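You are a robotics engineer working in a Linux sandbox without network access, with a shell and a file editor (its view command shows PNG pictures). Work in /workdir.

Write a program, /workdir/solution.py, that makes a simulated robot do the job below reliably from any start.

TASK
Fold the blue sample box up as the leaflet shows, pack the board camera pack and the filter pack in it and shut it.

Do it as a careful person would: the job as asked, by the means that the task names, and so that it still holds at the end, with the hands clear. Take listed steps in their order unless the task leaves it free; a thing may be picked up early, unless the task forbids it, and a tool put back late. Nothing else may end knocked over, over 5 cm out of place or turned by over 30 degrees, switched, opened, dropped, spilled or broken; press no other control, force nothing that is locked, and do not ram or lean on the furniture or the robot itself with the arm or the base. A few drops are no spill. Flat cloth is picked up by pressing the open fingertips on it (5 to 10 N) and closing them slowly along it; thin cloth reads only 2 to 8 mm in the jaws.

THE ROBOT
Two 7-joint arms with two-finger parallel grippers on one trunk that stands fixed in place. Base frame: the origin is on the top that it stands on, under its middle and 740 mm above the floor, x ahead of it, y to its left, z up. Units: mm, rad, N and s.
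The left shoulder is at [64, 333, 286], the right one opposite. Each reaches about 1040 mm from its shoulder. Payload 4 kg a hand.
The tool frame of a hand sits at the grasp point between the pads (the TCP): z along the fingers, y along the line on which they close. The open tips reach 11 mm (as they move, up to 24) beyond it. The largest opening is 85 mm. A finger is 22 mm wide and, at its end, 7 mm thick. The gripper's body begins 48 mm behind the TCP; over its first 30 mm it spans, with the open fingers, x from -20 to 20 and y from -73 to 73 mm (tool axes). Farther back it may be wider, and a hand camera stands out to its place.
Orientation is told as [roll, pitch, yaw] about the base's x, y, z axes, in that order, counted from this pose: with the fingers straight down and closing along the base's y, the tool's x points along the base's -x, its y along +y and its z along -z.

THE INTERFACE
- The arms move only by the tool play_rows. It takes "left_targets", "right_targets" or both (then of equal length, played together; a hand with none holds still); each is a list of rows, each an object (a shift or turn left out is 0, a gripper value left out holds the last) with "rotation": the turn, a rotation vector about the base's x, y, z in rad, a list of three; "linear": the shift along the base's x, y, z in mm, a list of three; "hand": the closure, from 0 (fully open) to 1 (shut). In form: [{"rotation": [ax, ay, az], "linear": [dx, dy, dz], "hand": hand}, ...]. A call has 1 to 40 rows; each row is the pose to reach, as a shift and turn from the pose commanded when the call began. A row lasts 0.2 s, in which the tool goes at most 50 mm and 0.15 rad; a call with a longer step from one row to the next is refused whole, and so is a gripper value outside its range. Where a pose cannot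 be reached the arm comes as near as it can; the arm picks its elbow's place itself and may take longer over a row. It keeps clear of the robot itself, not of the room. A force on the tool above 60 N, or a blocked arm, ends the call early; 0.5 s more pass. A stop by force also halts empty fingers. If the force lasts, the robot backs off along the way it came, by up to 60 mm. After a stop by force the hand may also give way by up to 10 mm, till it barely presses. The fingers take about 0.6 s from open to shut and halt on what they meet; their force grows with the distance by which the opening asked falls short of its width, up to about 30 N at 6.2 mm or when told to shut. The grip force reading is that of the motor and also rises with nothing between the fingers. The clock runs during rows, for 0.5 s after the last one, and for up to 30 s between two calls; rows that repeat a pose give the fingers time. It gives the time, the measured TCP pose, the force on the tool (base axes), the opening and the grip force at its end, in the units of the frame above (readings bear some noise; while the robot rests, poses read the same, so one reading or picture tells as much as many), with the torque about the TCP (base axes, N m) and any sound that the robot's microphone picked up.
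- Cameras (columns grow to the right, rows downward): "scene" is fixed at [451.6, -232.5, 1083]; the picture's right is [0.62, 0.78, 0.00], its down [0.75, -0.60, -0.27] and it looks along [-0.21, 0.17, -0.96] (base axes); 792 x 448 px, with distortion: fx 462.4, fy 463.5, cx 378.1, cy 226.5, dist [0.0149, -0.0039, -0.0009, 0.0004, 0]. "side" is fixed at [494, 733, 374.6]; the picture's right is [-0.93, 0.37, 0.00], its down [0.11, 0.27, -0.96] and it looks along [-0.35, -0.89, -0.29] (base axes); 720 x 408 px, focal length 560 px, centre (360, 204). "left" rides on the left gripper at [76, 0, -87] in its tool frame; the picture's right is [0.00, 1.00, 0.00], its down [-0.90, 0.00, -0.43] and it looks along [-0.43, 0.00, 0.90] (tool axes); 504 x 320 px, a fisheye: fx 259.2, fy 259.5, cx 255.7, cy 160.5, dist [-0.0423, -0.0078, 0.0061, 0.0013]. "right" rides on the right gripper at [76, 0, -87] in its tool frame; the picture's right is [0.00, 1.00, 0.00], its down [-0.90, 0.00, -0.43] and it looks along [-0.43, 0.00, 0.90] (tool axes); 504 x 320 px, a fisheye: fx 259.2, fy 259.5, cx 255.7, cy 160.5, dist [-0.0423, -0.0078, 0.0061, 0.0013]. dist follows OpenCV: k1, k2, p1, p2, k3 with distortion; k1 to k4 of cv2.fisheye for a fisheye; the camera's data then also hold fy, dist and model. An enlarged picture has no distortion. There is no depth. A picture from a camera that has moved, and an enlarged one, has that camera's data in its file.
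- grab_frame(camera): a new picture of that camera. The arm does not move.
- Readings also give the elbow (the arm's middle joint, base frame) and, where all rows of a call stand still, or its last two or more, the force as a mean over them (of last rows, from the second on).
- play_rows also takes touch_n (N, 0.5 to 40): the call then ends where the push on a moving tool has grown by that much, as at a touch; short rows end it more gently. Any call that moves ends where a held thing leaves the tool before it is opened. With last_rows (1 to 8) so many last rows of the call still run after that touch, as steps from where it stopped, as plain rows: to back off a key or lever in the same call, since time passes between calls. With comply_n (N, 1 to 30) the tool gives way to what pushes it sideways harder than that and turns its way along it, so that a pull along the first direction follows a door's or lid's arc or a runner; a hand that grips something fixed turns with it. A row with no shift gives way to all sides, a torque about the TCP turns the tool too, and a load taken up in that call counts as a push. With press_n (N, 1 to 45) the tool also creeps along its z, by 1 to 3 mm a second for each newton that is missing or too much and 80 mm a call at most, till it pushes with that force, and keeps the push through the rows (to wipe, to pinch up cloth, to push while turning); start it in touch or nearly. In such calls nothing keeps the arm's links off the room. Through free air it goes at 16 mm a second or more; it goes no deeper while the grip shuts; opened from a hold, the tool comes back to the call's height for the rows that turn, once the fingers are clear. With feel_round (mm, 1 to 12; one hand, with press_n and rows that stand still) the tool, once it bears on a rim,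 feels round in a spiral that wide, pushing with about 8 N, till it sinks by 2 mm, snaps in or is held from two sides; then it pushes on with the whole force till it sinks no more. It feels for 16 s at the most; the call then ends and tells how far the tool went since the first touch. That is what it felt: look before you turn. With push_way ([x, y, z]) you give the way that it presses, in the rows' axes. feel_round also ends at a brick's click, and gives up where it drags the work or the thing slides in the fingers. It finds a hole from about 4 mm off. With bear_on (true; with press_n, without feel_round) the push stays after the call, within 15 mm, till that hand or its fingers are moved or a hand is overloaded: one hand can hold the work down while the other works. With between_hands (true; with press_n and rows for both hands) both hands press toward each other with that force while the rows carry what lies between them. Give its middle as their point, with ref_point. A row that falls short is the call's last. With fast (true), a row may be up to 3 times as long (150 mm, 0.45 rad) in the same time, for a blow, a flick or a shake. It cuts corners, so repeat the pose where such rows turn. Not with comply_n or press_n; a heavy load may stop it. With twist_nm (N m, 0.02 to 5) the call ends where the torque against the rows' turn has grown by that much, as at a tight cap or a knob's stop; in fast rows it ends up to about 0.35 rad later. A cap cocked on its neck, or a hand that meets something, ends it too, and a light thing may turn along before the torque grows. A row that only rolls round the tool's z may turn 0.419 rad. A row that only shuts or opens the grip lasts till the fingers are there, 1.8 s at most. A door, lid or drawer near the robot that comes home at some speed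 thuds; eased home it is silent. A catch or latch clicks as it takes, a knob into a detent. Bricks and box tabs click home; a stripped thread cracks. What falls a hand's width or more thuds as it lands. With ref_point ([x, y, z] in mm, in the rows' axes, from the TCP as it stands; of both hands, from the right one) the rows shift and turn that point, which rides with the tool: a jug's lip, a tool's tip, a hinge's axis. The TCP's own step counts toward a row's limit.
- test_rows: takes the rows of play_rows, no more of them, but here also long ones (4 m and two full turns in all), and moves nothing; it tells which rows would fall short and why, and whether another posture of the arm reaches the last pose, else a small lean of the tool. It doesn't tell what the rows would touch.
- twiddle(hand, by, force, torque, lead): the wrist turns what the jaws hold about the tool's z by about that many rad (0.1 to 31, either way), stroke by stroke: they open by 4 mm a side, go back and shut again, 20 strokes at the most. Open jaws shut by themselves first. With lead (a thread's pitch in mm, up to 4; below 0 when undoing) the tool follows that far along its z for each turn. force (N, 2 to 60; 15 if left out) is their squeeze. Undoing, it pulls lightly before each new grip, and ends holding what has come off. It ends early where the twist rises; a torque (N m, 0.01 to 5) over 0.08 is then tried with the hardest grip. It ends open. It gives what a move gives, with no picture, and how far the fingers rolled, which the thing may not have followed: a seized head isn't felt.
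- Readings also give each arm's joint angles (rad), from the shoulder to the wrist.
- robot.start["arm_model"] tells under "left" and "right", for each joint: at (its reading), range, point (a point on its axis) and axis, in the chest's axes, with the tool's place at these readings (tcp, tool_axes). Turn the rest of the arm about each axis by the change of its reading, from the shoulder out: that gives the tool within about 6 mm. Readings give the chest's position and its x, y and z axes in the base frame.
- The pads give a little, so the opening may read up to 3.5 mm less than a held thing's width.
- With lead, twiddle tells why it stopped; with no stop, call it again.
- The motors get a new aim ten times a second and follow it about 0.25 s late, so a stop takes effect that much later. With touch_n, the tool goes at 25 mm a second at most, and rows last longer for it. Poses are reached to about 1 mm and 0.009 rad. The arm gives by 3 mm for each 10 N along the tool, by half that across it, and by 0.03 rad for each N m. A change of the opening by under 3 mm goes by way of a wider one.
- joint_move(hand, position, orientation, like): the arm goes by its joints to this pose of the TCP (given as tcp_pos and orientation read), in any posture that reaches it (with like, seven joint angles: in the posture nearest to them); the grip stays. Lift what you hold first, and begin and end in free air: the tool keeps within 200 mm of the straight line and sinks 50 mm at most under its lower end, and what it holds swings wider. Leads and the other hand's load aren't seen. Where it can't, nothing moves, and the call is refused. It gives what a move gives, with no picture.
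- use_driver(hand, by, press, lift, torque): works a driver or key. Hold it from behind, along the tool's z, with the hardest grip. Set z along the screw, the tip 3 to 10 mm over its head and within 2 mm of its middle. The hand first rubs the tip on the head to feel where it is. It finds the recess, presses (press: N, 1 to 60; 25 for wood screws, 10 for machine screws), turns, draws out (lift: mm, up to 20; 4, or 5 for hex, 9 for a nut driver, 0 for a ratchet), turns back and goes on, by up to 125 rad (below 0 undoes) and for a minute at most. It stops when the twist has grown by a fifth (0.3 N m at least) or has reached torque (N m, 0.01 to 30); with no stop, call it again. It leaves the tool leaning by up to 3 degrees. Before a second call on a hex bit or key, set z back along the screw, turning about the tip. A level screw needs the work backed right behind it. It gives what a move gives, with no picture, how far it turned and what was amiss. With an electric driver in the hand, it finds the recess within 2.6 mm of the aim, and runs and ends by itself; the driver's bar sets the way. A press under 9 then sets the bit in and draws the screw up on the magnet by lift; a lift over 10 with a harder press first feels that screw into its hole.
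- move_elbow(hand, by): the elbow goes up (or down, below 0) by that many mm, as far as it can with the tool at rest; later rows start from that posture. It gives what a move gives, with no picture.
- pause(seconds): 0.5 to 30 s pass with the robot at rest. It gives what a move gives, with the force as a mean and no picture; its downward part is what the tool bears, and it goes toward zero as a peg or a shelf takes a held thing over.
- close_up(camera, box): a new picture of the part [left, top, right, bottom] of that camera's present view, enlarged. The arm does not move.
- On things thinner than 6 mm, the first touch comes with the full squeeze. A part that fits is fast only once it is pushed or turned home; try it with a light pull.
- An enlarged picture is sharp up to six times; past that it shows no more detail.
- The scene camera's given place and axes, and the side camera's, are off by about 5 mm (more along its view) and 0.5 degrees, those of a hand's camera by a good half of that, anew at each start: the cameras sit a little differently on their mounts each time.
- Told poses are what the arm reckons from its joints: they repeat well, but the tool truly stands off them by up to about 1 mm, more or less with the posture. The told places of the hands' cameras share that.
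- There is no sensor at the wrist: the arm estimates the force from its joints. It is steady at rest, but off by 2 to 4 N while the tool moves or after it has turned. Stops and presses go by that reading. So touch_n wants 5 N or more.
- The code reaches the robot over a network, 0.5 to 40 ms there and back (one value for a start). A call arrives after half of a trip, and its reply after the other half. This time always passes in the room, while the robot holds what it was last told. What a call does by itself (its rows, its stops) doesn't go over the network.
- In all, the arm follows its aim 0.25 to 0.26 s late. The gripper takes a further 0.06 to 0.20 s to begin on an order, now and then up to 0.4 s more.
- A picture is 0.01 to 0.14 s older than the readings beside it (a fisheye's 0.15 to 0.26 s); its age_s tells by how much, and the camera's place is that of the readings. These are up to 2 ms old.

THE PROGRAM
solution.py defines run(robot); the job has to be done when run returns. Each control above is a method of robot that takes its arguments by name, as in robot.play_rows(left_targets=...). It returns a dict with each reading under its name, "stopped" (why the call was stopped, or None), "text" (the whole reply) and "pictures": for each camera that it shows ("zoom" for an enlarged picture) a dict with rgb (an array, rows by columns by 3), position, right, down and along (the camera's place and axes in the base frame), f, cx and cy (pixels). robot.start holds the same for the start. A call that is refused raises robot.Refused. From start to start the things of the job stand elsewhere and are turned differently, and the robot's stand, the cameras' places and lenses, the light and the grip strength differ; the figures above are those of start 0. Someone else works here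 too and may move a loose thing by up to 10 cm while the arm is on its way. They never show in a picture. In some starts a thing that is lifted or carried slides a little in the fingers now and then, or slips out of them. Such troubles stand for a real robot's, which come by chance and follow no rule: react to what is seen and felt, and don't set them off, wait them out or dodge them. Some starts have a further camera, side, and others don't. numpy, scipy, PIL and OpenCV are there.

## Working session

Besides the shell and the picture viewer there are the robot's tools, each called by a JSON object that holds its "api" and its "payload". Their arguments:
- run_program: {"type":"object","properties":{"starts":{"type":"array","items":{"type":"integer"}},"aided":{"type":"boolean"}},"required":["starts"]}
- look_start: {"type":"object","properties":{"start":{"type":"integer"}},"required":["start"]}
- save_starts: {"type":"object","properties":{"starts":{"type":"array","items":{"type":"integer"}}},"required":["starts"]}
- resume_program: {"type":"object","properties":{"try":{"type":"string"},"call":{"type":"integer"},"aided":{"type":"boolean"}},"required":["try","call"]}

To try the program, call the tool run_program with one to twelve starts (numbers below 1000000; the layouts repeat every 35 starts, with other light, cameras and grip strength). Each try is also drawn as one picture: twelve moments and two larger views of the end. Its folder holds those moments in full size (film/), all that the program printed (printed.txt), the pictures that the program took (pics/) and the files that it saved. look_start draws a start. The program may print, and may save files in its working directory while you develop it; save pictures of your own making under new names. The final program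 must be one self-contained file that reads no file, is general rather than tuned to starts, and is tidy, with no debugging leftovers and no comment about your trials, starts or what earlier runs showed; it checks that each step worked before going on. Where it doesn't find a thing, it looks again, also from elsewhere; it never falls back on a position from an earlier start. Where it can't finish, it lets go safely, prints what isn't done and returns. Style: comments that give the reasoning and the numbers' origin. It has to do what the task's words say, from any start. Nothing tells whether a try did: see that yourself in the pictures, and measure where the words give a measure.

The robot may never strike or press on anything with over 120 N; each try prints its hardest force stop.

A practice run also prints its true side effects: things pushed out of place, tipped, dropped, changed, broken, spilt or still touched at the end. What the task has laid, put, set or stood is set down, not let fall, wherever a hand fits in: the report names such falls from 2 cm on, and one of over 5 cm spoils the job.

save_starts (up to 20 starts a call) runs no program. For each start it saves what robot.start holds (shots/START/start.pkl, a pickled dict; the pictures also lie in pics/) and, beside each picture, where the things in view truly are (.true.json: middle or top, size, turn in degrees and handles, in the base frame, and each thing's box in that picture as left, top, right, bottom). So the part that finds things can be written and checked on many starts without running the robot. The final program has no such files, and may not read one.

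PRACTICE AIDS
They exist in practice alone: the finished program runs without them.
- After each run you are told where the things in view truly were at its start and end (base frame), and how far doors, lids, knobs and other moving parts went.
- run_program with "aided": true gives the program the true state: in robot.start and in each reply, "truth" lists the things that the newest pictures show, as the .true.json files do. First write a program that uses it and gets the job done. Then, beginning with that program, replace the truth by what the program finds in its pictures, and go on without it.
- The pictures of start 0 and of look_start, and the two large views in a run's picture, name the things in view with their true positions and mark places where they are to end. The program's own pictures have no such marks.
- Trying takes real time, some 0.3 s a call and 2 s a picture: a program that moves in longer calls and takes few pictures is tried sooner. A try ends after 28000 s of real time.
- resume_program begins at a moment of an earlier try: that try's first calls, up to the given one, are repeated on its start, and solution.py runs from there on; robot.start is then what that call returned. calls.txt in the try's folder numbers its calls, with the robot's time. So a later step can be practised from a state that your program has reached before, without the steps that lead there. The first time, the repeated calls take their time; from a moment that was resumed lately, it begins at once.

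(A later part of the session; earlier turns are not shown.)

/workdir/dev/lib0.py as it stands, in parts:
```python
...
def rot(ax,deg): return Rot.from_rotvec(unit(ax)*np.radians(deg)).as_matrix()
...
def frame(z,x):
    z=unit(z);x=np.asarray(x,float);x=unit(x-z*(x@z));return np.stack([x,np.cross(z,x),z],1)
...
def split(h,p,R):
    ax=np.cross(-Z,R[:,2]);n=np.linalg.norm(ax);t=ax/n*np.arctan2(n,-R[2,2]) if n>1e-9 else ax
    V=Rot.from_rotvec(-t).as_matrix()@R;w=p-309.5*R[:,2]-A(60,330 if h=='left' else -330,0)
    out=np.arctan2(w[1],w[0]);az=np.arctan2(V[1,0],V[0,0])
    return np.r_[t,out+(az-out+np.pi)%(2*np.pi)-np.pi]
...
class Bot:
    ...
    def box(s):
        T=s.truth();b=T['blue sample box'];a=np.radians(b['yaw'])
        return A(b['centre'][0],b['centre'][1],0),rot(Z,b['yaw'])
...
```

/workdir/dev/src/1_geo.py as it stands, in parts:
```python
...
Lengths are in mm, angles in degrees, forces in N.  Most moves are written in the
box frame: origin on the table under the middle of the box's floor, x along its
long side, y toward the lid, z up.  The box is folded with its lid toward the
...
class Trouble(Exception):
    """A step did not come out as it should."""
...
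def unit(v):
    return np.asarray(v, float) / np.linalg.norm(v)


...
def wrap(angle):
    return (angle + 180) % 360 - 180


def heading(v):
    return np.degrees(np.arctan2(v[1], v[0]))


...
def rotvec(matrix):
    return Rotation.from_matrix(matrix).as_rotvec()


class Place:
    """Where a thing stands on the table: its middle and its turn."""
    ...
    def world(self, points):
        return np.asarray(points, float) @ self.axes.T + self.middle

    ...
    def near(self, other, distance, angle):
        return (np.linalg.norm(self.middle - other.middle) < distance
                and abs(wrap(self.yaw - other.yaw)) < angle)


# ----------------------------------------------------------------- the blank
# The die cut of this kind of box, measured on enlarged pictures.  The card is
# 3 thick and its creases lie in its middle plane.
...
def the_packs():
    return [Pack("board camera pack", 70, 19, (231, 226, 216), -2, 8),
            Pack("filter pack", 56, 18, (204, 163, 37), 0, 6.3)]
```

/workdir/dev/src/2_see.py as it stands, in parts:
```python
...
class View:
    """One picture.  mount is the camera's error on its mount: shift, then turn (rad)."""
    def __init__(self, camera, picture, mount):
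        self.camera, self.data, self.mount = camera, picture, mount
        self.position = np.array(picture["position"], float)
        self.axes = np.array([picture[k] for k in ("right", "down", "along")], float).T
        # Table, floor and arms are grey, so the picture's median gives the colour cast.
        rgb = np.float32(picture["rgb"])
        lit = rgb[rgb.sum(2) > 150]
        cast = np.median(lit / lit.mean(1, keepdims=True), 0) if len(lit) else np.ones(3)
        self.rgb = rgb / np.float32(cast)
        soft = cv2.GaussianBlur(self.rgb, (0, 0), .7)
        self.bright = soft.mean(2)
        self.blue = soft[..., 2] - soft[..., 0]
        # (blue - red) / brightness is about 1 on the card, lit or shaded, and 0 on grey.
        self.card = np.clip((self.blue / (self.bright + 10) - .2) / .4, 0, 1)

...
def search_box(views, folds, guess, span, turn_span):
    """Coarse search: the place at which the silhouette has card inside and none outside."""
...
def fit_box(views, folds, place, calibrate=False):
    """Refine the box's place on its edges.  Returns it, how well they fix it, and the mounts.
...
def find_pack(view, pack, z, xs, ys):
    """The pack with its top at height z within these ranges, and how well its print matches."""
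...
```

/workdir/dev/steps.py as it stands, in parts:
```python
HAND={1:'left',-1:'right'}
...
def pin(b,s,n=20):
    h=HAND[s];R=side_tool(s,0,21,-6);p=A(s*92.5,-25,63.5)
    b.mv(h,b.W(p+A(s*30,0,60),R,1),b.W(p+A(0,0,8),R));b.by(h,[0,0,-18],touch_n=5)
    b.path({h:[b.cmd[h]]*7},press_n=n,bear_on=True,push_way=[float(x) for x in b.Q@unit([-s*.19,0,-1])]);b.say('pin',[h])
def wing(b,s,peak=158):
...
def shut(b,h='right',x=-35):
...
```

View /workdir/dev/a.png

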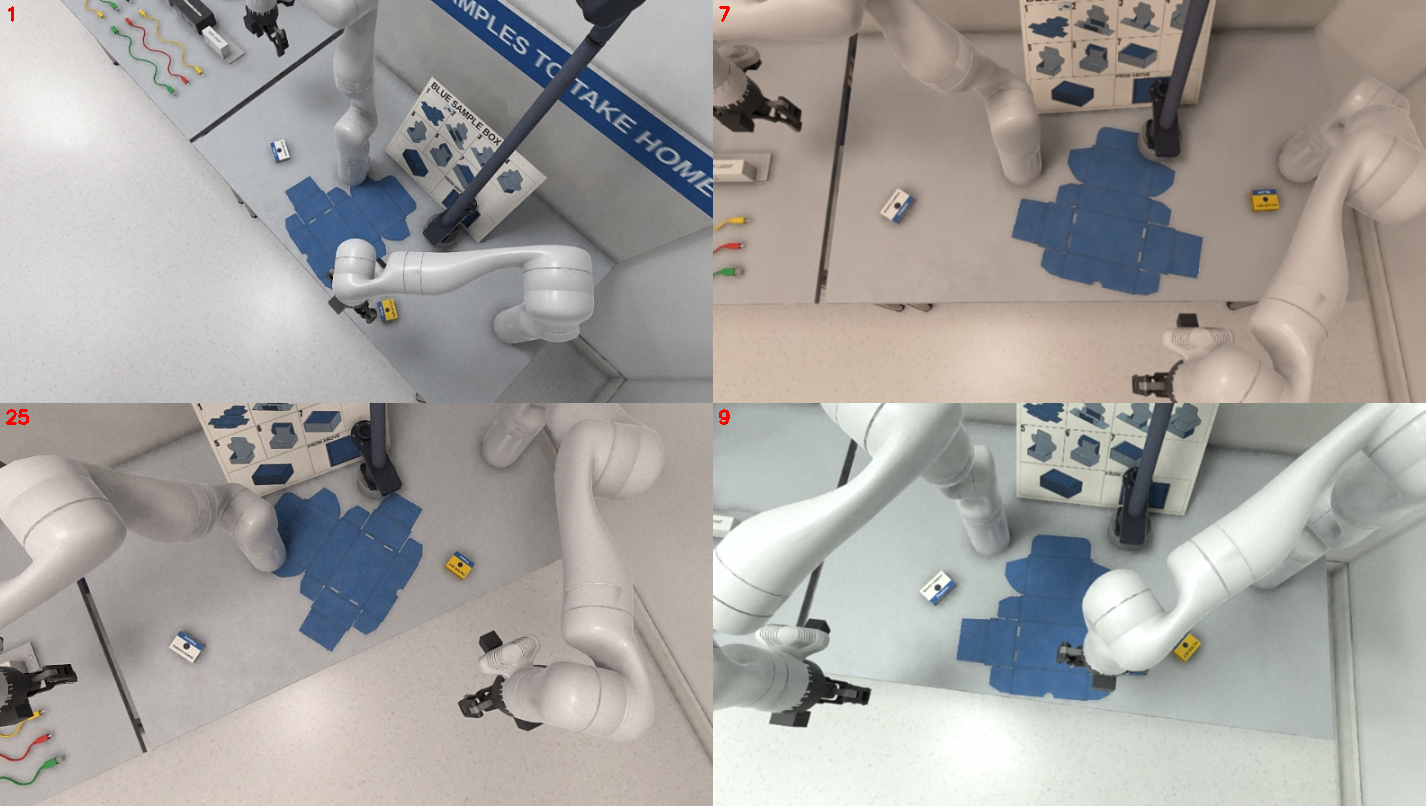

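```bash
cd /workdir/dev/src; cat > 3_arms.py <<'E'

# ------------------------------------------------------------------ the arms

SHOULDER = {"left": vec(60, 330, 286), "right": vec(60, -330, 286)}
WRIST = 309.5                           # from the wrist's centre to the TCP
OPEN = 85


def tool(camera_toward, lean_x=0, lean_y=0):
    """Axes of a hand that points down, its wrist leaning toward +x and +y."""
    z = -unit([tan(lean_x), tan(lean_y), 1])
    x = rot(Z, camera_toward) @ X
    x = unit(x - z * (x @ z))
    return np.stack([x, np.cross(z, x), z], 1)


def side_tool(side, camera_toward, lean_out=0, lean_y=0):
    """The same for either side of the box: 0 has the camera outward, -90 to the front."""
    return tool(camera_toward if side > 0 else 180 - camera_toward, side * lean_out, lean_y)


def tip_length(opening):
    """The fingertips swing on 57 mm links: 11 past the TCP when open, 24 when shut."""
    return np.sqrt(57.15 ** 2 - (opening / 2 - 6) ** 2) - 32.83


def closure(opening):
    return float(np.clip(1 - opening / 85.3, 0, 1))


def at_tips(tips, axes, opening):
    """A waypoint (TCP, axes, opening) from the point midway between the fingertips."""
    return np.asarray(tips, float) - axes[:, 2] * tip_length(opening), axes, opening


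def backed(waypoint, distance):
    """The waypoint drawn back along the fingers."""
    return waypoint[0] - distance * waypoint[1][:, 2], *waypoint[1:]


def shifted(waypoint, shift):
    return waypoint[0] + shift, *waypoint[1:]


def turned(waypoint, pivot, turn):
    return pivot + turn @ (waypoint[0] - pivot), turn @ waypoint[1], *waypoint[2:]


def tilt_and_spin(hand, position, axes):
    """A tilt vector and a spin about the vertical (rad) that give these axes.

    The last joint's stop lies where the camera points at the arm's own shoulder,
    so the spin is counted from the opposite way.
    """
    normal = np.cross(-Z, axes[:, 2])
    size = np.linalg.norm(normal)
    tilt = normal * np.arctan2(size, -axes[2, 2]) / max(size, 1e-12)
    upright = Rotation.from_rotvec(-tilt).as_matrix() @ axes
    outward = heading(position - WRIST * axes[:, 2] - SHOULDER[hand])
    return np.r_[tilt, np.radians(outward + wrap(heading(upright[:, 0]) - outward))]


def between(hand, start, end):
    """How tilt and spin change from one waypoint to the next, keeping off the joint's stop."""
    change = tilt_and_spin(hand, *end[:2]) - tilt_and_spin(hand, *start[:2])
    short = np.radians(wrap(np.degrees(change[3])))
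    if abs(short) < .8:
        change[3] = short
    return change


# Balls round a hand, in its tool frame: fingers, links, palm, camera, its bracket, wrist.
HAND_BALLS = np.array([(0, 35, 0, 18), (0, -35, 0, 18), (0, 42, -60, 28), (0, -42, -60, 28),
                       (0, 0, -110, 40), (76, 0, -95, 30), (-52, 0, -112, 26), (40, 0, -168, 45),
                       (0, 0, -190, 47), (0, 0, -250, 47), (0, 0, -310, 50)], float)
# Posts of the robot itself: the mast's foot, the mast, the two arm bases.
POSTS = [(vec(0, 0, 0), vec(0, 0, 70), 68), (vec(0, 0, 100), vec(-60, 0, 600), 30),
         (vec(60, 330, 0), vec(60, 330, 290), 52), (vec(60, -330, 0), vec(60, -330, 290), 52)]
# A leaflet that stands ahead leans back at 36 degrees from about this far out.
LEAFLET_FOOT = 330


def room(hand, waypoint, leaflet_ahead=False):
    """By how much a pose keeps clear of the robot and of the elbow's limit."""
    position, axes = waypoint[:2]
    wrist = position - WRIST * axes[:, 2]
    balls = position + HAND_BALLS[:, :3] @ axes.T
    side = np.sign(SHOULDER[hand][1])
    # With the elbow fully bent the wrist is 243 from the shoulder.  Far across the
    # middle, the hand would meet the other arm.
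    gaps = [np.linalg.norm(wrist - SHOULDER[hand]) - 250, side * wrist[1] + 260]
    for foot, head, radius in POSTS:
        share = np.clip((balls - foot) @ (head - foot) / np.sum((head - foot) ** 2), 0, 1)
        distance = np.linalg.norm(balls - foot - share[:, None] * (head - foot), axis=1)
        gaps.append((distance - HAND_BALLS[:, 3]).min() - radius)
    if leaflet_ahead:
        depth = (LEAFLET_FOOT - balls[:, 0]) * cos(36) + balls[:, 2] * sin(36)
        gaps.append((depth - HAND_BALLS[:, 3]).min())
    spin = np.degrees(tilt_and_spin(hand, position, axes)[3])
    gaps.append(160 - abs(wrap(spin - heading(wrist - SHOULDER[hand]))))
    return min(gaps)


class Arms:
    """Moves by waypoints (TCP, axes, opening) in the base frame."""

    LEVEL = np.diag([-1., 1, -1])       # the axes at which the orientation reads zero

    def __init__(self, robot):
        self.robot, self.readings = robot, dict(robot.start)
        self.aim = {hand: self.pose(hand) for hand in SHOULDER}
        self.holds = {}                 # hand: least opening while it still has its thing
        self.pressing = set()
        self.clicks = 0

    def pose(self, hand):
        axes = Rotation.from_euler("xyz", self.readings[hand + "_orientation"]).as_matrix()
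        return np.array(self.readings[hand + "_tcp_pos"], float), axes @ self.LEVEL

    def opening(self, hand):
        return self.readings[hand + "_opening"]

    def force(self, hand):
        return np.array(self.readings[hand + "_ft_force"], float)

    def take(self, reply):
        self.readings.update(reply)
        self.clicks += sum(line.count("click") for line in reply["text"].splitlines()
                           if line.startswith("heard"))
        return reply

    def wait(self, seconds):
        self.take(self.robot.pause(seconds=seconds))
        self.check_holds()

    def check_holds(self):
        for hand, least in list(self.holds.items()):
            if self.opening(hand) < least:
                del self.holds[hand]
                raise Trouble(f"the {hand} hand lost its hold")

    def here(self, hand):
        """The waypoint from which the hand's next rows are counted."""
        if hand in self.pressing:
            self.aim[hand] = self.pose(hand)
        return *self.aim[hand][:2], None

    def rows(self, ways, speed):
        """Cut equally long lists of waypoints into rows of 0.2 s."""
        rows, last = {hand: [] for hand in ways}, {hand: self.here(hand) for hand in ways}
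        for ends in zip(*ways.values()):
            ends = dict(zip(ways, ends))
            changes = {hand: between(hand, last[hand], ends[hand]) for hand in ways}
            count = int(np.ceil(max(1, *(
                max(np.linalg.norm(ends[hand][0] - last[hand][0]) / (.2 * speed),
                    np.linalg.norm(changes[hand]) / .135) - 1e-6 for hand in ways))))
            for hand, end in ends.items():
                start = tilt_and_spin(hand, *last[hand][:2])
                for share in np.arange(1, count + 1) / count:
                    state = start + share * changes[hand]
                    axes = Rotation.from_rotvec(state[:3]).as_matrix() @ tool(np.degrees(state[3]))
                    rows[hand].append((last[hand][0] + share * (end[0] - last[hand][0]), axes, end[2]))
            last = ends
        return rows

    def play(self, rows, options):
        targets = {}
        for hand, own in rows.items():
            position, axes = self.aim[hand][:2]
            targets[hand + "_targets"] = [
                {"linear": (row[0] - position).tolist(), "rotation": rotvec(row[1] @ axes.T).tolist(),
                 **({} if row[2] is None else {"hand": closure(row[2])})} for row in own]
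        reply = self.take(self.robot.play_rows(**targets, **options))
        self.pressing -= set(rows)
        for hand in SHOULDER:
            if reply["stopped"] or hand + " hand out of reach" in reply["text"] or (
                    hand in rows and "press_n" in options):
                self.aim[hand] = self.pose(hand)
            elif hand in rows:
                self.aim[hand] = rows[hand][-1]
        return reply

    def move_both(self, ways, speed=200, **options):
        """Play the waypoints.  Returns whether a touch ended them."""
        rows, restarts = self.rows(ways, speed), 0
        first = next(iter(rows))
        while rows[first]:
            part = {hand: own[:40] for hand, own in rows.items()}
            reply = self.play(part, options)
            self.check_holds()
            if not reply["stopped"]:
                rows = {hand: own[40:] for hand, own in rows.items()}
            elif "as much as was asked" in reply["text"]:
                return True
            elif "left the tool" in reply["text"] and restarts < 4:
                # Card that only leant on a finger ends a call this way too: go on from there.
                restarts += 1
                done = int(reply["text"].split("stopped in row")[1].split()[0])
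                rest = {hand: own[max(0, done - 1):] or own[-1:] for hand, own in rows.items()}
                rows = self.rows(rest, 240)
            else:
                raise Trouble(f"a move was stopped: {reply['stopped']}")
        for hand, way in ways.items():
            if "press_n" not in options and np.linalg.norm(self.aim[hand][0] - way[-1][0]) > 12:
                raise Trouble(f"the {hand} hand cannot reach its place")
        return False

    def move(self, hand, *waypoints, **options):
        return self.move_both({hand: waypoints}, **options)

    def shift(self, hand, shift, **options):
        return self.move(hand, shifted(self.here(hand), shift), **options)

    def set_jaws(self, hand, opening):
        self.holds.pop(hand, None)
        self.move(hand, (*self.here(hand)[:2], opening))

    def grasp(self, hand, least, most, what):
        self.set_jaws(hand, 0)
        if not least <= self.opening(hand) <= most:
            raise Trouble(f"the {hand} hand did not get hold of {what}")
        self.holds[hand] = least

    def touch(self, hand, way, what, force=6):
        if not self.shift(hand, way, touch_n=force):
            raise Trouble(f"the {hand} hand did not feel {what}")

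    def press(self, hand, force, way=-Z):
        """Bear down from a touch and stay so while the other hand works."""
        self.move(hand, *[self.here(hand)] * 7, press_n=force, bear_on=True,
                  push_way=unit(way).tolist())
        self.pressing.add(hand)

E
cat > 4_job.py <<'E'

# ------------------------------------------------------------------- the job

def behind(crease, flat, angle, length, overlap, axes):
    """Shut fingertips that hold a flap at this angle from behind.

    flat is the way from the crease in which the flap lay.  The finger meets the
    flap's edge overlap above its tip or, past upright, its face that far from the edge.
    """
    along = flat * cos(angle) + Z * sin(angle)
    outward = flat * sin(angle) - Z * cos(angle)
    across = 0 if abs(axes[:, 0] @ flat) > abs(axes[:, 1] @ flat) else 1
    half = axes[:, across] * np.sign(axes[:, across] @ flat) * (11, 7)[across]
    up = -axes[:, 2]
    contact = length * along - overlap * up if up @ outward < 0 else (length - overlap) * along
    return crease + HALF_CARD * outward + half + contact


def finger_offset(normal, axes):
    """From a flap's middle plane to the middle of the shut fingertips that lean on it."""
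    return HALF_CARD + 11 * abs(normal @ axes[:, 0]) + 7 * abs(normal @ axes[:, 1])


def interpolate(table, key):
    return [np.interp(key, table[:, 0], column) for column in table.T[1:]]


# How a shut hand pushes ears and wings round their upright creases while its links and
# camera keep clear of the walls and the lid.  Columns: flap's angle, distance from
# the crease, height of the tips, camera toward, lean outward, lean toward the lid.
EAR_PUSH = {1: np.array([(-16, 48, 30, 0, 30, -35), (20, 46, 28, 0, 28, -33),
                         (60, 40, 20, -30, 20, -27), (100, 36, 15, -60, 12, -22),
                         (160, 36, 15, -90, 8, -22)], float),
            -1: np.array([(-16, 38, 28, 0, 0, -8), (40, 38, 28, -30, 0, -6),
                          (100, 36, 28, -70, 3, -5), (160, 36, 28, -90, 5, -5)], float)}
WING_PUSH = np.array([(20, 44, 54, 0, 14, -3), (50, 42, 50, 0, 24, -12), (90, 38, 40, 0, 28, -22),
                      (120, 34, 34, -20, 20, -28), (170, 34, 34, -30, 12, -28)], float)

BACK_CREASE = vec(0, HALF_DEPTH, HALF_CARD)
FRONT_CREASE = vec(0, -HALF_DEPTH, HALF_CARD)


def tuck_crease(rise, back=91):
    """The tuck's crease when the lid rises from the back wall at this angle (0 is shut)."""
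    return BACK_CREASE + rot(X, back - 90) @ vec(0, 0, WALL) + LID * vec(0, -cos(rise), sin(rise))


def astride(rise, tuck, lean, opening):
    """Fingertips with the back one on the lid and the front one on the tuck, and their axes."""
    to_lid = 90 - rise - lean
    to_tuck = 180 - tuck - to_lid
    leaning = rot(X, lean)
    corner = tuck_crease(rise) + rot(X, (to_lid - to_tuck) / 2) @ leaning @ Z * (
        HALF_CARD / sin((to_lid + to_tuck) / 2))
    depth = opening / (tan(to_lid) + tan(to_tuck))
    return corner + leaning @ vec(0, depth * tan(to_lid) - opening / 2, -depth), leaning @ tool(180)


# The flat blank rubs on the table evenly: its centre of friction and radius of gyration.
FRICTION_CENTRE, GYRATION = vec(0, 55, 0), 135
FLAT_PLACE = Place(205, 0, 90)          # where both hands reach the front wall
WORK_PLACE = Place(250, 0, 90)          # the upright lid clears the mast, the floor the table's edge


class Job:
    def __init__(self, robot):
        self.robot, self.arms = robot, Arms(robot)
        self.mounts = {camera: np.zeros(6) for camera in ("scene", "left", "right")}
        self.packs = the_packs()
        self.box = None
        self.folds = {}                 # the angles at which the panels are expected to stand
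        self.leaflet_ahead = False

    # ---- small moves

    def on_box(self, tips, axes, opening=0):
        """A waypoint from fingertips and axes in the box frame."""
        return at_tips(self.box.world(tips), self.box.axes @ axes, opening)

    def rest_pose(self, hand, y=400):
        return vec(300, np.sign(SHOULDER[hand][1]) * y, 300), tool(0), OPEN

    def hover_pose(self, hand):
        """Ahead of the upright lid, with the whole tray in the camera's view."""
        return vec(310, np.sign(SHOULDER[hand][1]) * 150, 245), tool(0), OPEN

    def rest(self, *hands):
        self.arms.move_both({hand: [self.rest_pose(hand)] for hand in hands}, speed=240)
        for hand in hands:
            self.arms.aim[hand] = self.arms.pose(hand)

    def hover(self, *hands):
        self.arms.move_both({hand: [self.hover_pose(hand)] for hand in hands}, speed=240)

    def rise(self, hand, height):
        """Straight up to this height of the TCP, if it is lower."""
        lack = height - self.arms.here(hand)[0][2]
        if lack > 0:
            self.arms.shift(hand, lack * Z)

    def let_go(self, hand, opening=35, distance=80):
        self.arms.set_jaws(hand, opening)
        self.arms.move(hand, backed(self.arms.here(hand), distance))

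    def pin(self, hand, tips, axes, force, *before):
        """Hold the card down with shut fingertips."""
        self.arms.move(hand, *before, self.on_box(vec(*tips) + 8 * Z, axes))
        self.arms.touch(hand, -18 * Z, "the card")
        self.arms.press(hand, force)

    def carry(self, hand, goal, speed=100):
        """Slide the box, which this hand holds by a wall, to another place."""
        start, held = self.box, self.arms.here(hand)
        turn = wrap(goal.yaw - start.yaw)
        way = [shifted(turned(held, start.middle, rot(Z, share * turn)),
                       share * (goal.middle - start.middle))
               for share in np.linspace(0, 1, 2 + int(abs(turn) / 10))[1:]]
        self.arms.move(hand, *way, speed=speed)
        self.box = goal

    # ---- looking

    def look(self, *cameras):
        time.sleep(.3)                  # a hand camera's picture is up to 0.26 s old
        return [View(camera, self.arms.take(self.robot.grab_frame(camera=camera))["pictures"][camera],
                     self.mounts[camera]) for camera in cameras]

    def locate(self, views, calibrate=False):
        """Find the box in these views: first close to where it should be, then farther off."""
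        for span, turn_span in ((15, 5), (120, 30)):
            guess = search_box(views, self.folds, self.box, span, turn_span)
            place, firmness, mounts = fit_box(views, self.folds, guess, calibrate)
            if firmness > 10:
                self.box = place
                self.mounts.update(mounts)
                return True
        return False

    def measure(self, *hands):
        """Measure the box's place from these free hands, and from elsewhere if need be."""
        self.hover(*hands)
        views = self.look(*hands)
        if self.locate(views):
            return
        hand = hands[0]
        side = np.sign(SHOULDER[hand][1])
        self.arms.move(hand, (vec(320, side * 230, 260), tool(side * 50, 5, side * 12), OPEN))
        views += self.look(hand, "scene")
        self.hover(hand)
        if not self.locate(views):
            raise Trouble("the box is not to be seen")

    def take_posture(self):
        """Up from wherever the hands stand, then to a posture with the elbows up."""
        arms = self.arms
        arms.move_both({hand: [(vec(*arms.here(hand)[0][:2], 370), arms.here(hand)[1], OPEN)]
                        for hand in SHOULDER})
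        for hand in sorted(SHOULDER, key=lambda hand: -abs(arms.here(hand)[0][1])):
            position, axes, _ = self.rest_pose(hand)
            try:
                arms.take(self.robot.joint_move(
                    hand=hand, position=(position + 50 * Z).tolist(),
                    orientation=Rotation.from_matrix(axes @ Arms.LEVEL).as_euler("xyz").tolist(),
                    like=[-.3, 0, 0, 1.8, 0, 1.4, 0]))
            except self.robot.Refused:
                pass                    # the rows below take it there in the posture that it has
            arms.aim[hand] = arms.pose(hand)
        self.rest(*SHOULDER)

    def survey(self):
        """Find the blank and the packs, and fit the cameras' mounts on the blank's outline."""
        views = self.look("scene", "left", "right")
        self.hover(*SHOULDER)
        views += self.look("left", "right")
        for chosen in (views[:1], views):
            self.box = search_box(chosen, {}, Place(170, 0, 0), 280, 180)
            if self.locate(views, calibrate=True):
                break
        else:
            raise Trouble("the blank is not to be seen")
        # The leaflet stands beyond the blank's lid.
        self.leaflet_ahead = self.box.yaw < 0
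        for pack in self.packs:
            self.seek(pack, views)

    def calibrate(self):
        """Two views from each hand, a quarter turn apart, tell its camera's mount from the box's place."""
        arms = self.arms
        arms.move_both({hand: [(vec(260, side * 190, 230), tool(side * 90, 0, side * 5), OPEN)]
                        for side, hand in HAND.items()})
        views = self.look("left", "right")
        arms.move_both({hand: [(vec(280, side * 110, 200), tool(0), OPEN)]
                        for side, hand in HAND.items()})
        views += self.look("left", "right")
        if not self.locate(views, calibrate=True):
            raise Trouble("the blank is not to be seen")

    def spot(self, pack, views, z=0, xs=(-120, 480), ys=(-760, 760)):
        """Whether the pack shows in these views; other things match its print by under 0.78."""
        found = [find_pack(view, pack, z + pack.height, xs, ys) for view in views]
        place, match = max(found, key=lambda item: item[1])
        if match > .82:
            pack.place = place
        return match > .82

    def seek(self, pack, views=()):
        """Look for the pack in these views, then from one place after another."""
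        if views and self.spot(pack, views):
            return
        self.rest(*SHOULDER)
        if self.spot(pack, self.look("scene", "left", "right")):
            return
        for position, toward, lean in (((240, 170, 270), 0, 10), ((260, 540, 270), 0, 10),
                                       ((300, 330, 270), -60, 0)):
            self.arms.move_both({hand: [(vec(*position) * vec(1, side, 1), tool(side * toward, lean), OPEN)]
                                 for side, hand in HAND.items()})
            if self.spot(pack, self.look("left", "right", "scene")):
                self.rest(*SHOULDER)
                return
        raise Trouble(f"the {pack.name} is not to be seen")

    # ---- the packs

    def pack_grip(self, pack, place, quarter, lean, z=0):
        """The grip on a pack, the wrist leaning along its long (quarter 0, 2) or short side."""
        axes = rot(Z, place.yaw + 90 * quarter) @ tool(0, lean)
        width = pack.length if quarter % 2 else pack.WIDTH
        # The lower corner of the fingertips stays 3 over the ground, the pads' middle on the pack's.
        tips = place.middle + (z + 3 + 11 * sin(lean)) * Z + axes[:, 2] * vec(6, 6, 0)
        return at_tips(tips, axes, width)[0], axes, min(OPEN, width + 30)

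    def carrying_way(self, hand, pack, goal, quarter, lean):
        """Low over the table, first out from between the robot's posts, then across."""
        start = pack.place
        corner = vec(max(start.middle[0], goal.middle[0]), start.middle[1], 0)
        grips = [self.pack_grip(pack, place, quarter, lean) for place in (start, goal)]
        turn = np.degrees(between(hand, *grips)[3])
        turn += wrap(goal.yaw - start.yaw - turn)
        way = []
        for share in np.linspace(0, 1, 13):
            middle = [np.interp(share, (0, .5, 1), values)
                      for values in zip(start.middle, corner, goal.middle)]
            place = Place(*middle[:2], start.yaw + share * turn)
            way.append((*self.pack_grip(pack, place, quarter, lean, 14)[:2], None))
        return way

    def plan_pick(self, pack, goals, grips, failed):
        """The hand, grip and goal with most room on the way; a goal is (middle, hand's heading)."""
        plans = []
        for hand in SHOULDER:
            for quarter, lean in grips:
                if (hand, quarter, lean) in failed:
                    continue
                grip = self.pack_grip(pack, pack.place, quarter, lean)
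                for rank, middle in enumerate(goals):
                    # It ends with its long side along x.
                    for toward in ((90, -90) if quarter % 2 else (0,)):
                        goal = Place(*middle, toward - 90 * quarter)
                        way = self.carrying_way(hand, pack, goal, quarter, lean)
                        gap = min(room(hand, waypoint, self.leaflet_ahead)
                                  for waypoint in [grip, backed(grip, 110)] + way)
                        if gap > 5:
                            score = min(gap, 30) - lean / 2 - 10 * rank - 5 * (quarter % 2)
                            plans.append((score, hand, quarter, lean, goal))
        return max(plans, key=lambda plan: plan[0])[1:] if plans else None

    def pick(self, hand, pack, quarter, lean):
        """Look at the pack from just above, and take it if it still lies there."""
        arms, planned = self.arms, pack.place
        above = backed(self.pack_grip(pack, planned, quarter, lean), 110)
        arms.move(hand, (vec(max(above[0][0], 240), above[0][1], 240), *above[1:]), above)
        x, y = planned.middle[:2]
        if not self.spot(pack, self.look(hand), 0, (x - 130, x + 130), (y - 130, y + 130)):
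            pack.place = None
            raise Trouble(f"the {pack.name} is no longer there")
        if not pack.place.near(planned, 25, 15):
            raise Trouble(f"the {pack.name} has been moved")
        grip = self.pack_grip(pack, pack.place, quarter, lean)
        arms.move(hand, backed(grip, 35))
        if arms.move(hand, grip, touch_n=8) and np.linalg.norm(arms.here(hand)[0] - grip[0]) > 5:
            raise Trouble(f"a finger met the {pack.name}")
        width = pack.length if quarter % 2 else pack.WIDTH
        arms.grasp(hand, width - 6, width + 3, "the " + pack.name)

    def set_down(self, hand, depth, gap):
        """Lower a held pack till it stands, and open by so much."""
        self.arms.touch(hand, -depth * Z, "the pack stand", force=5)
        self.arms.set_jaws(hand, min(OPEN, self.arms.opening(hand) + gap))

    def withdraw(self, hand):
        """Let go of whatever the hand has, and go up and away."""
        if hand in self.arms.holds:
            self.arms.set_jaws(hand, min(OPEN, self.arms.opening(hand) + 25))
        position = self.arms.here(hand)[0]
        if position[2] < 200:
            self.arms.move(hand, backed(self.arms.here(hand), 70))
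            self.rise(hand, 240)
        self.rest(hand)

    def in_the_way(self, pack):
        """Whether it lies where the blank, its flaps or the hands will pass."""
        x, y = pack.place.middle[:2]
        near_blank = np.linalg.norm(self.box.world(OUTLINE) - pack.place.middle, axis=1).min() < 45
        return near_blank or abs(y) < (355 if x > 130 else 290)

    def free_spots(self, pack):
        """Places beside the work, clear of the blank and of the other pack, nearest first."""
        things = [self.box.world(OUTLINE)] + [other.place.middle[None] for other in self.packs
                                              if other is not pack and other.place]
        gaps = [50, 100]
        spots = [(x, side * y) for side in (1, -1) for x, y in ((245, 372), (170, 400), (245, 470))
                 if y < 420 or side * pack.place.middle[1] > 420 or side * self.box.middle[1] > 100]
        spots = [spot for spot in spots
                 if all(np.linalg.norm(thing[:, :2] - spot, axis=1).min() > gap
                        for thing, gap in zip(things, gaps))]
        return sorted(spots, key=lambda spot: np.linalg.norm(pack.place.middle[:2] - spot)
                      + 150 * (spot[0] < 200))

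    def put_aside(self, pack):
        """Set a pack down beside the work, turned so that it can be taken for the box."""
        failed = []
        grips = [(quarter, lean) for quarter in range(4) for lean in (10, 20, 30, 40)]
        for _ in range(5):
            if pack.place is None:
                self.seek(pack)
            plan = self.plan_pick(pack, self.free_spots(pack)[:3], grips, failed)
            if plan is None:
                break
            hand, quarter, lean, goal = plan
            self.rest(*SHOULDER)
            try:
                self.pick(hand, pack, quarter, lean)
                way, pack.place = self.carrying_way(hand, pack, goal, quarter, lean), None
                self.arms.move(hand, *way, speed=150)
                self.set_down(hand, 22, 25)
                pack.place = goal
                return
            except Trouble as trouble:
                print("Trying again:", trouble)
                if "cannot reach" in str(trouble):
                    failed.append((hand, quarter, lean))
            finally:
                self.withdraw(hand)
        raise Trouble(f"the {pack.name} could not be put aside")

    def clear_table(self):
        for pack in self.packs:
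            if self.in_the_way(pack):
                self.put_aside(pack)

    # ---- bringing the flat blank between the arms

    def plan_drag(self, shift):
        """Where two open fingertips can press on one panel and go most of this way."""
        plans = []
        seats = [(0, 0, 90, 0), (0, 167, 90, 0), (0, 85, 90, 5), (0, 247, 90, 10), (0, -80, 90, 15)]
        seats += [(side * x, 0, 0, 10) for side in (1, -1) for x in (119, 185)]
        for x, y, across, cost in seats:
            for hand in SHOULDER:
                for toward in (across, across + 180):
                    for lean in (0, 15, 30):
                        # The finger's corner that bears on the card is to be on the seat.
                        axes = rot(Z, toward) @ tool(0, lean)
                        tips = vec(x, y, 3) - (11 * axes[:, 0] if lean else 0)
                        start = self.on_box(tips, axes, 70)
                        gaps = np.minimum.accumulate([
                            room(hand, shifted(start, share * shift), self.leaflet_ahead)
                            for share in np.linspace(0, 1, 11)])
                        steps = int((gaps > 8).sum()) - 1
                        if steps > 1 and room(hand, shifted(start, 60 * Z), self.leaflet_ahead) > 5:
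                            score = 20 * steps + min(gaps[steps], 30) - cost - lean / 3
                            plans.append((score, hand, start, shift * steps / 10))
        if not plans:
            raise Trouble("no hand reaches the blank")
        return max(plans, key=lambda plan: plan[0])[1:]

    def approach(self, hand, waypoint):
        """From the hover, or the rest, down to just over a waypoint on the table."""
        self.rest(*[other for other in SHOULDER if other != hand])
        above = shifted(waypoint, 60 * Z)
        self.arms.move(hand, (vec(np.clip(above[0][0], 200, 320), above[0][1], 200), *above[1:]),
                       above, shifted(waypoint, 8 * Z))
        self.arms.touch(hand, -18 * Z, "the table", force=5)

    def drag(self, shift):
        """Card follows pressing fingertips by about five sixths of their way."""
        shift = shift * min(1, 170 / np.linalg.norm(shift))
        hand, start, stroke = self.plan_drag(shift * 1.2)
        arms, pressing = self.arms, {"press_n": 14, "push_way": [0, 0, -1]}
        self.approach(hand, start)
        arms.move(hand, *[arms.here(hand)] * 3, **pressing)
        arms.shift(hand, stroke, speed=120, **pressing)
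        self.box = Place(*(self.box.middle + stroke / 1.2)[:2], self.box.yaw)
        self.leave_table(hand)

    def leave_table(self, hand):
        self.arms.shift(hand, 50 * Z)
        position = self.arms.here(hand)[0]
        self.arms.shift(hand, vec(np.clip(position[0], 200, 320), position[1], 200) - position)

    def plan_turn(self, angle):
        """The push on an edge that turns the blank farthest toward this angle, or None.

        A push turns it about a point on the far side of its centre of friction,
        at the squared radius of gyration over the push's lever.
        """
        edges = [(vec(side * 190, end * 49.5, 0), -end * Y) for side in (1, -1) for end in (1, -1)]
        edges += [(vec(side * x, y, 0), -side * X) for side in (1, -1)
                  for x, y in ((72.5, 242), (134.5, -80), (128.5, 177))]
        outline = self.box.world(OUTLINE)
        limit = max(LEAFLET_FOOT - 5, outline[:, 0].max() + 3)
        plans = []
        for point, inward in edges:
            lever = np.cross(point - FRICTION_CENTRE, inward)[2]
            if lever * angle < 0:
                continue
            pivot = self.box.world(FRICTION_CENTRE + np.cross(Z, inward) * GYRATION ** 2 / lever)
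            for hand in SHOULDER:
                for quarter in range(4):
                    axes = tool(heading(inward) + 90 * quarter)
                    contact = self.on_box(point - inward * (7 if quarter % 2 else 11), axes)
                    way = [shifted(contact, -14 * self.box.axes @ inward)]
                    for step in range(0, int(min(abs(angle), 70)) + 1, 5):
                        turn = rot(Z, np.sign(angle) * step)
                        waypoint = turned(contact, pivot, turn)
                        centre = pivot + turn @ (self.box.world(FRICTION_CENTRE) - pivot)
                        if (min(room(hand, pose, self.leaflet_ahead) for pose in (way[0], waypoint)) < 8
                                or (pivot + (outline - pivot) @ turn.T)[:, 0].max() > limit
                                or centre[0] < 20 or abs(centre[1]) > 230):
                            break
                        way.append(waypoint)
                    turned_by = 5 * (len(way) - 2)
                    if turned_by >= 20:
                        turn = rot(Z, np.sign(angle) * turned_by)
                        after = Place(*(pivot + turn @ (self.box.middle - pivot))[:2],
                                      self.box.yaw + np.sign(angle) * turned_by)
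                        plans.append((turned_by + abs(lever) / 20, hand, way, after))
        return max(plans, key=lambda plan: plan[0])[1:] if plans else None

    def push(self, hand, way, after):
        """The card is 3 thick, so the fingertips have to stay on the table as they push."""
        self.approach(hand, way[0])
        lowered = self.arms.here(hand)[0] - way[0][0]
        self.arms.move(hand, *[shifted(waypoint, lowered * Z) for waypoint in way[1:]], speed=80,
                       press_n=6, push_way=[0, 0, -1])
        self.arms.shift(hand, unit(way[-2][0] - way[-1][0]) * 5 + 3 * Z)
        self.box = after
        self.leave_table(hand)

    def next_flat_move(self):
        """The next drag or push as (method, arguments), or None when the blank lies right."""
        angle = wrap(90 - self.box.yaw)
        if abs(angle) < 37:
            shift = FLAT_PLACE.middle - self.box.middle
            if self.leaflet_ahead:
                shift[0] = min(shift[0], LEAFLET_FOOT - 5 - self.box.world(OUTLINE)[:, 0].max())
            return (self.drag, [shift]) if np.linalg.norm(shift) > 25 else None
        plan = self.plan_turn(angle)
        if plan:
            return self.push, plan
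        # No push has room: bring it to where it can spin, 240 being its radius.
        centre = self.box.world(FRICTION_CENTRE)
        shift = vec(LEAFLET_FOOT - 255, np.clip(centre[1], -60, 60), 0) - centre
        if np.linalg.norm(shift) < 20:
            shift = vec(0, -np.sign(centre[1]) * 100, 0)
        return self.drag, [shift]

    def square_up(self):
        """Drag and turn the flat blank till it lies between the arms, its lid toward the robot."""
        for _ in range(14):
            move = self.next_flat_move()
            if move is None:
                self.calibrate()
                if self.next_flat_move() is None:
                    return
                continue
            move[0](*move[1])
            self.measure(*SHOULDER)
        raise Trouble("the blank could not be brought between the arms")

E
```

```text
(no output)
```

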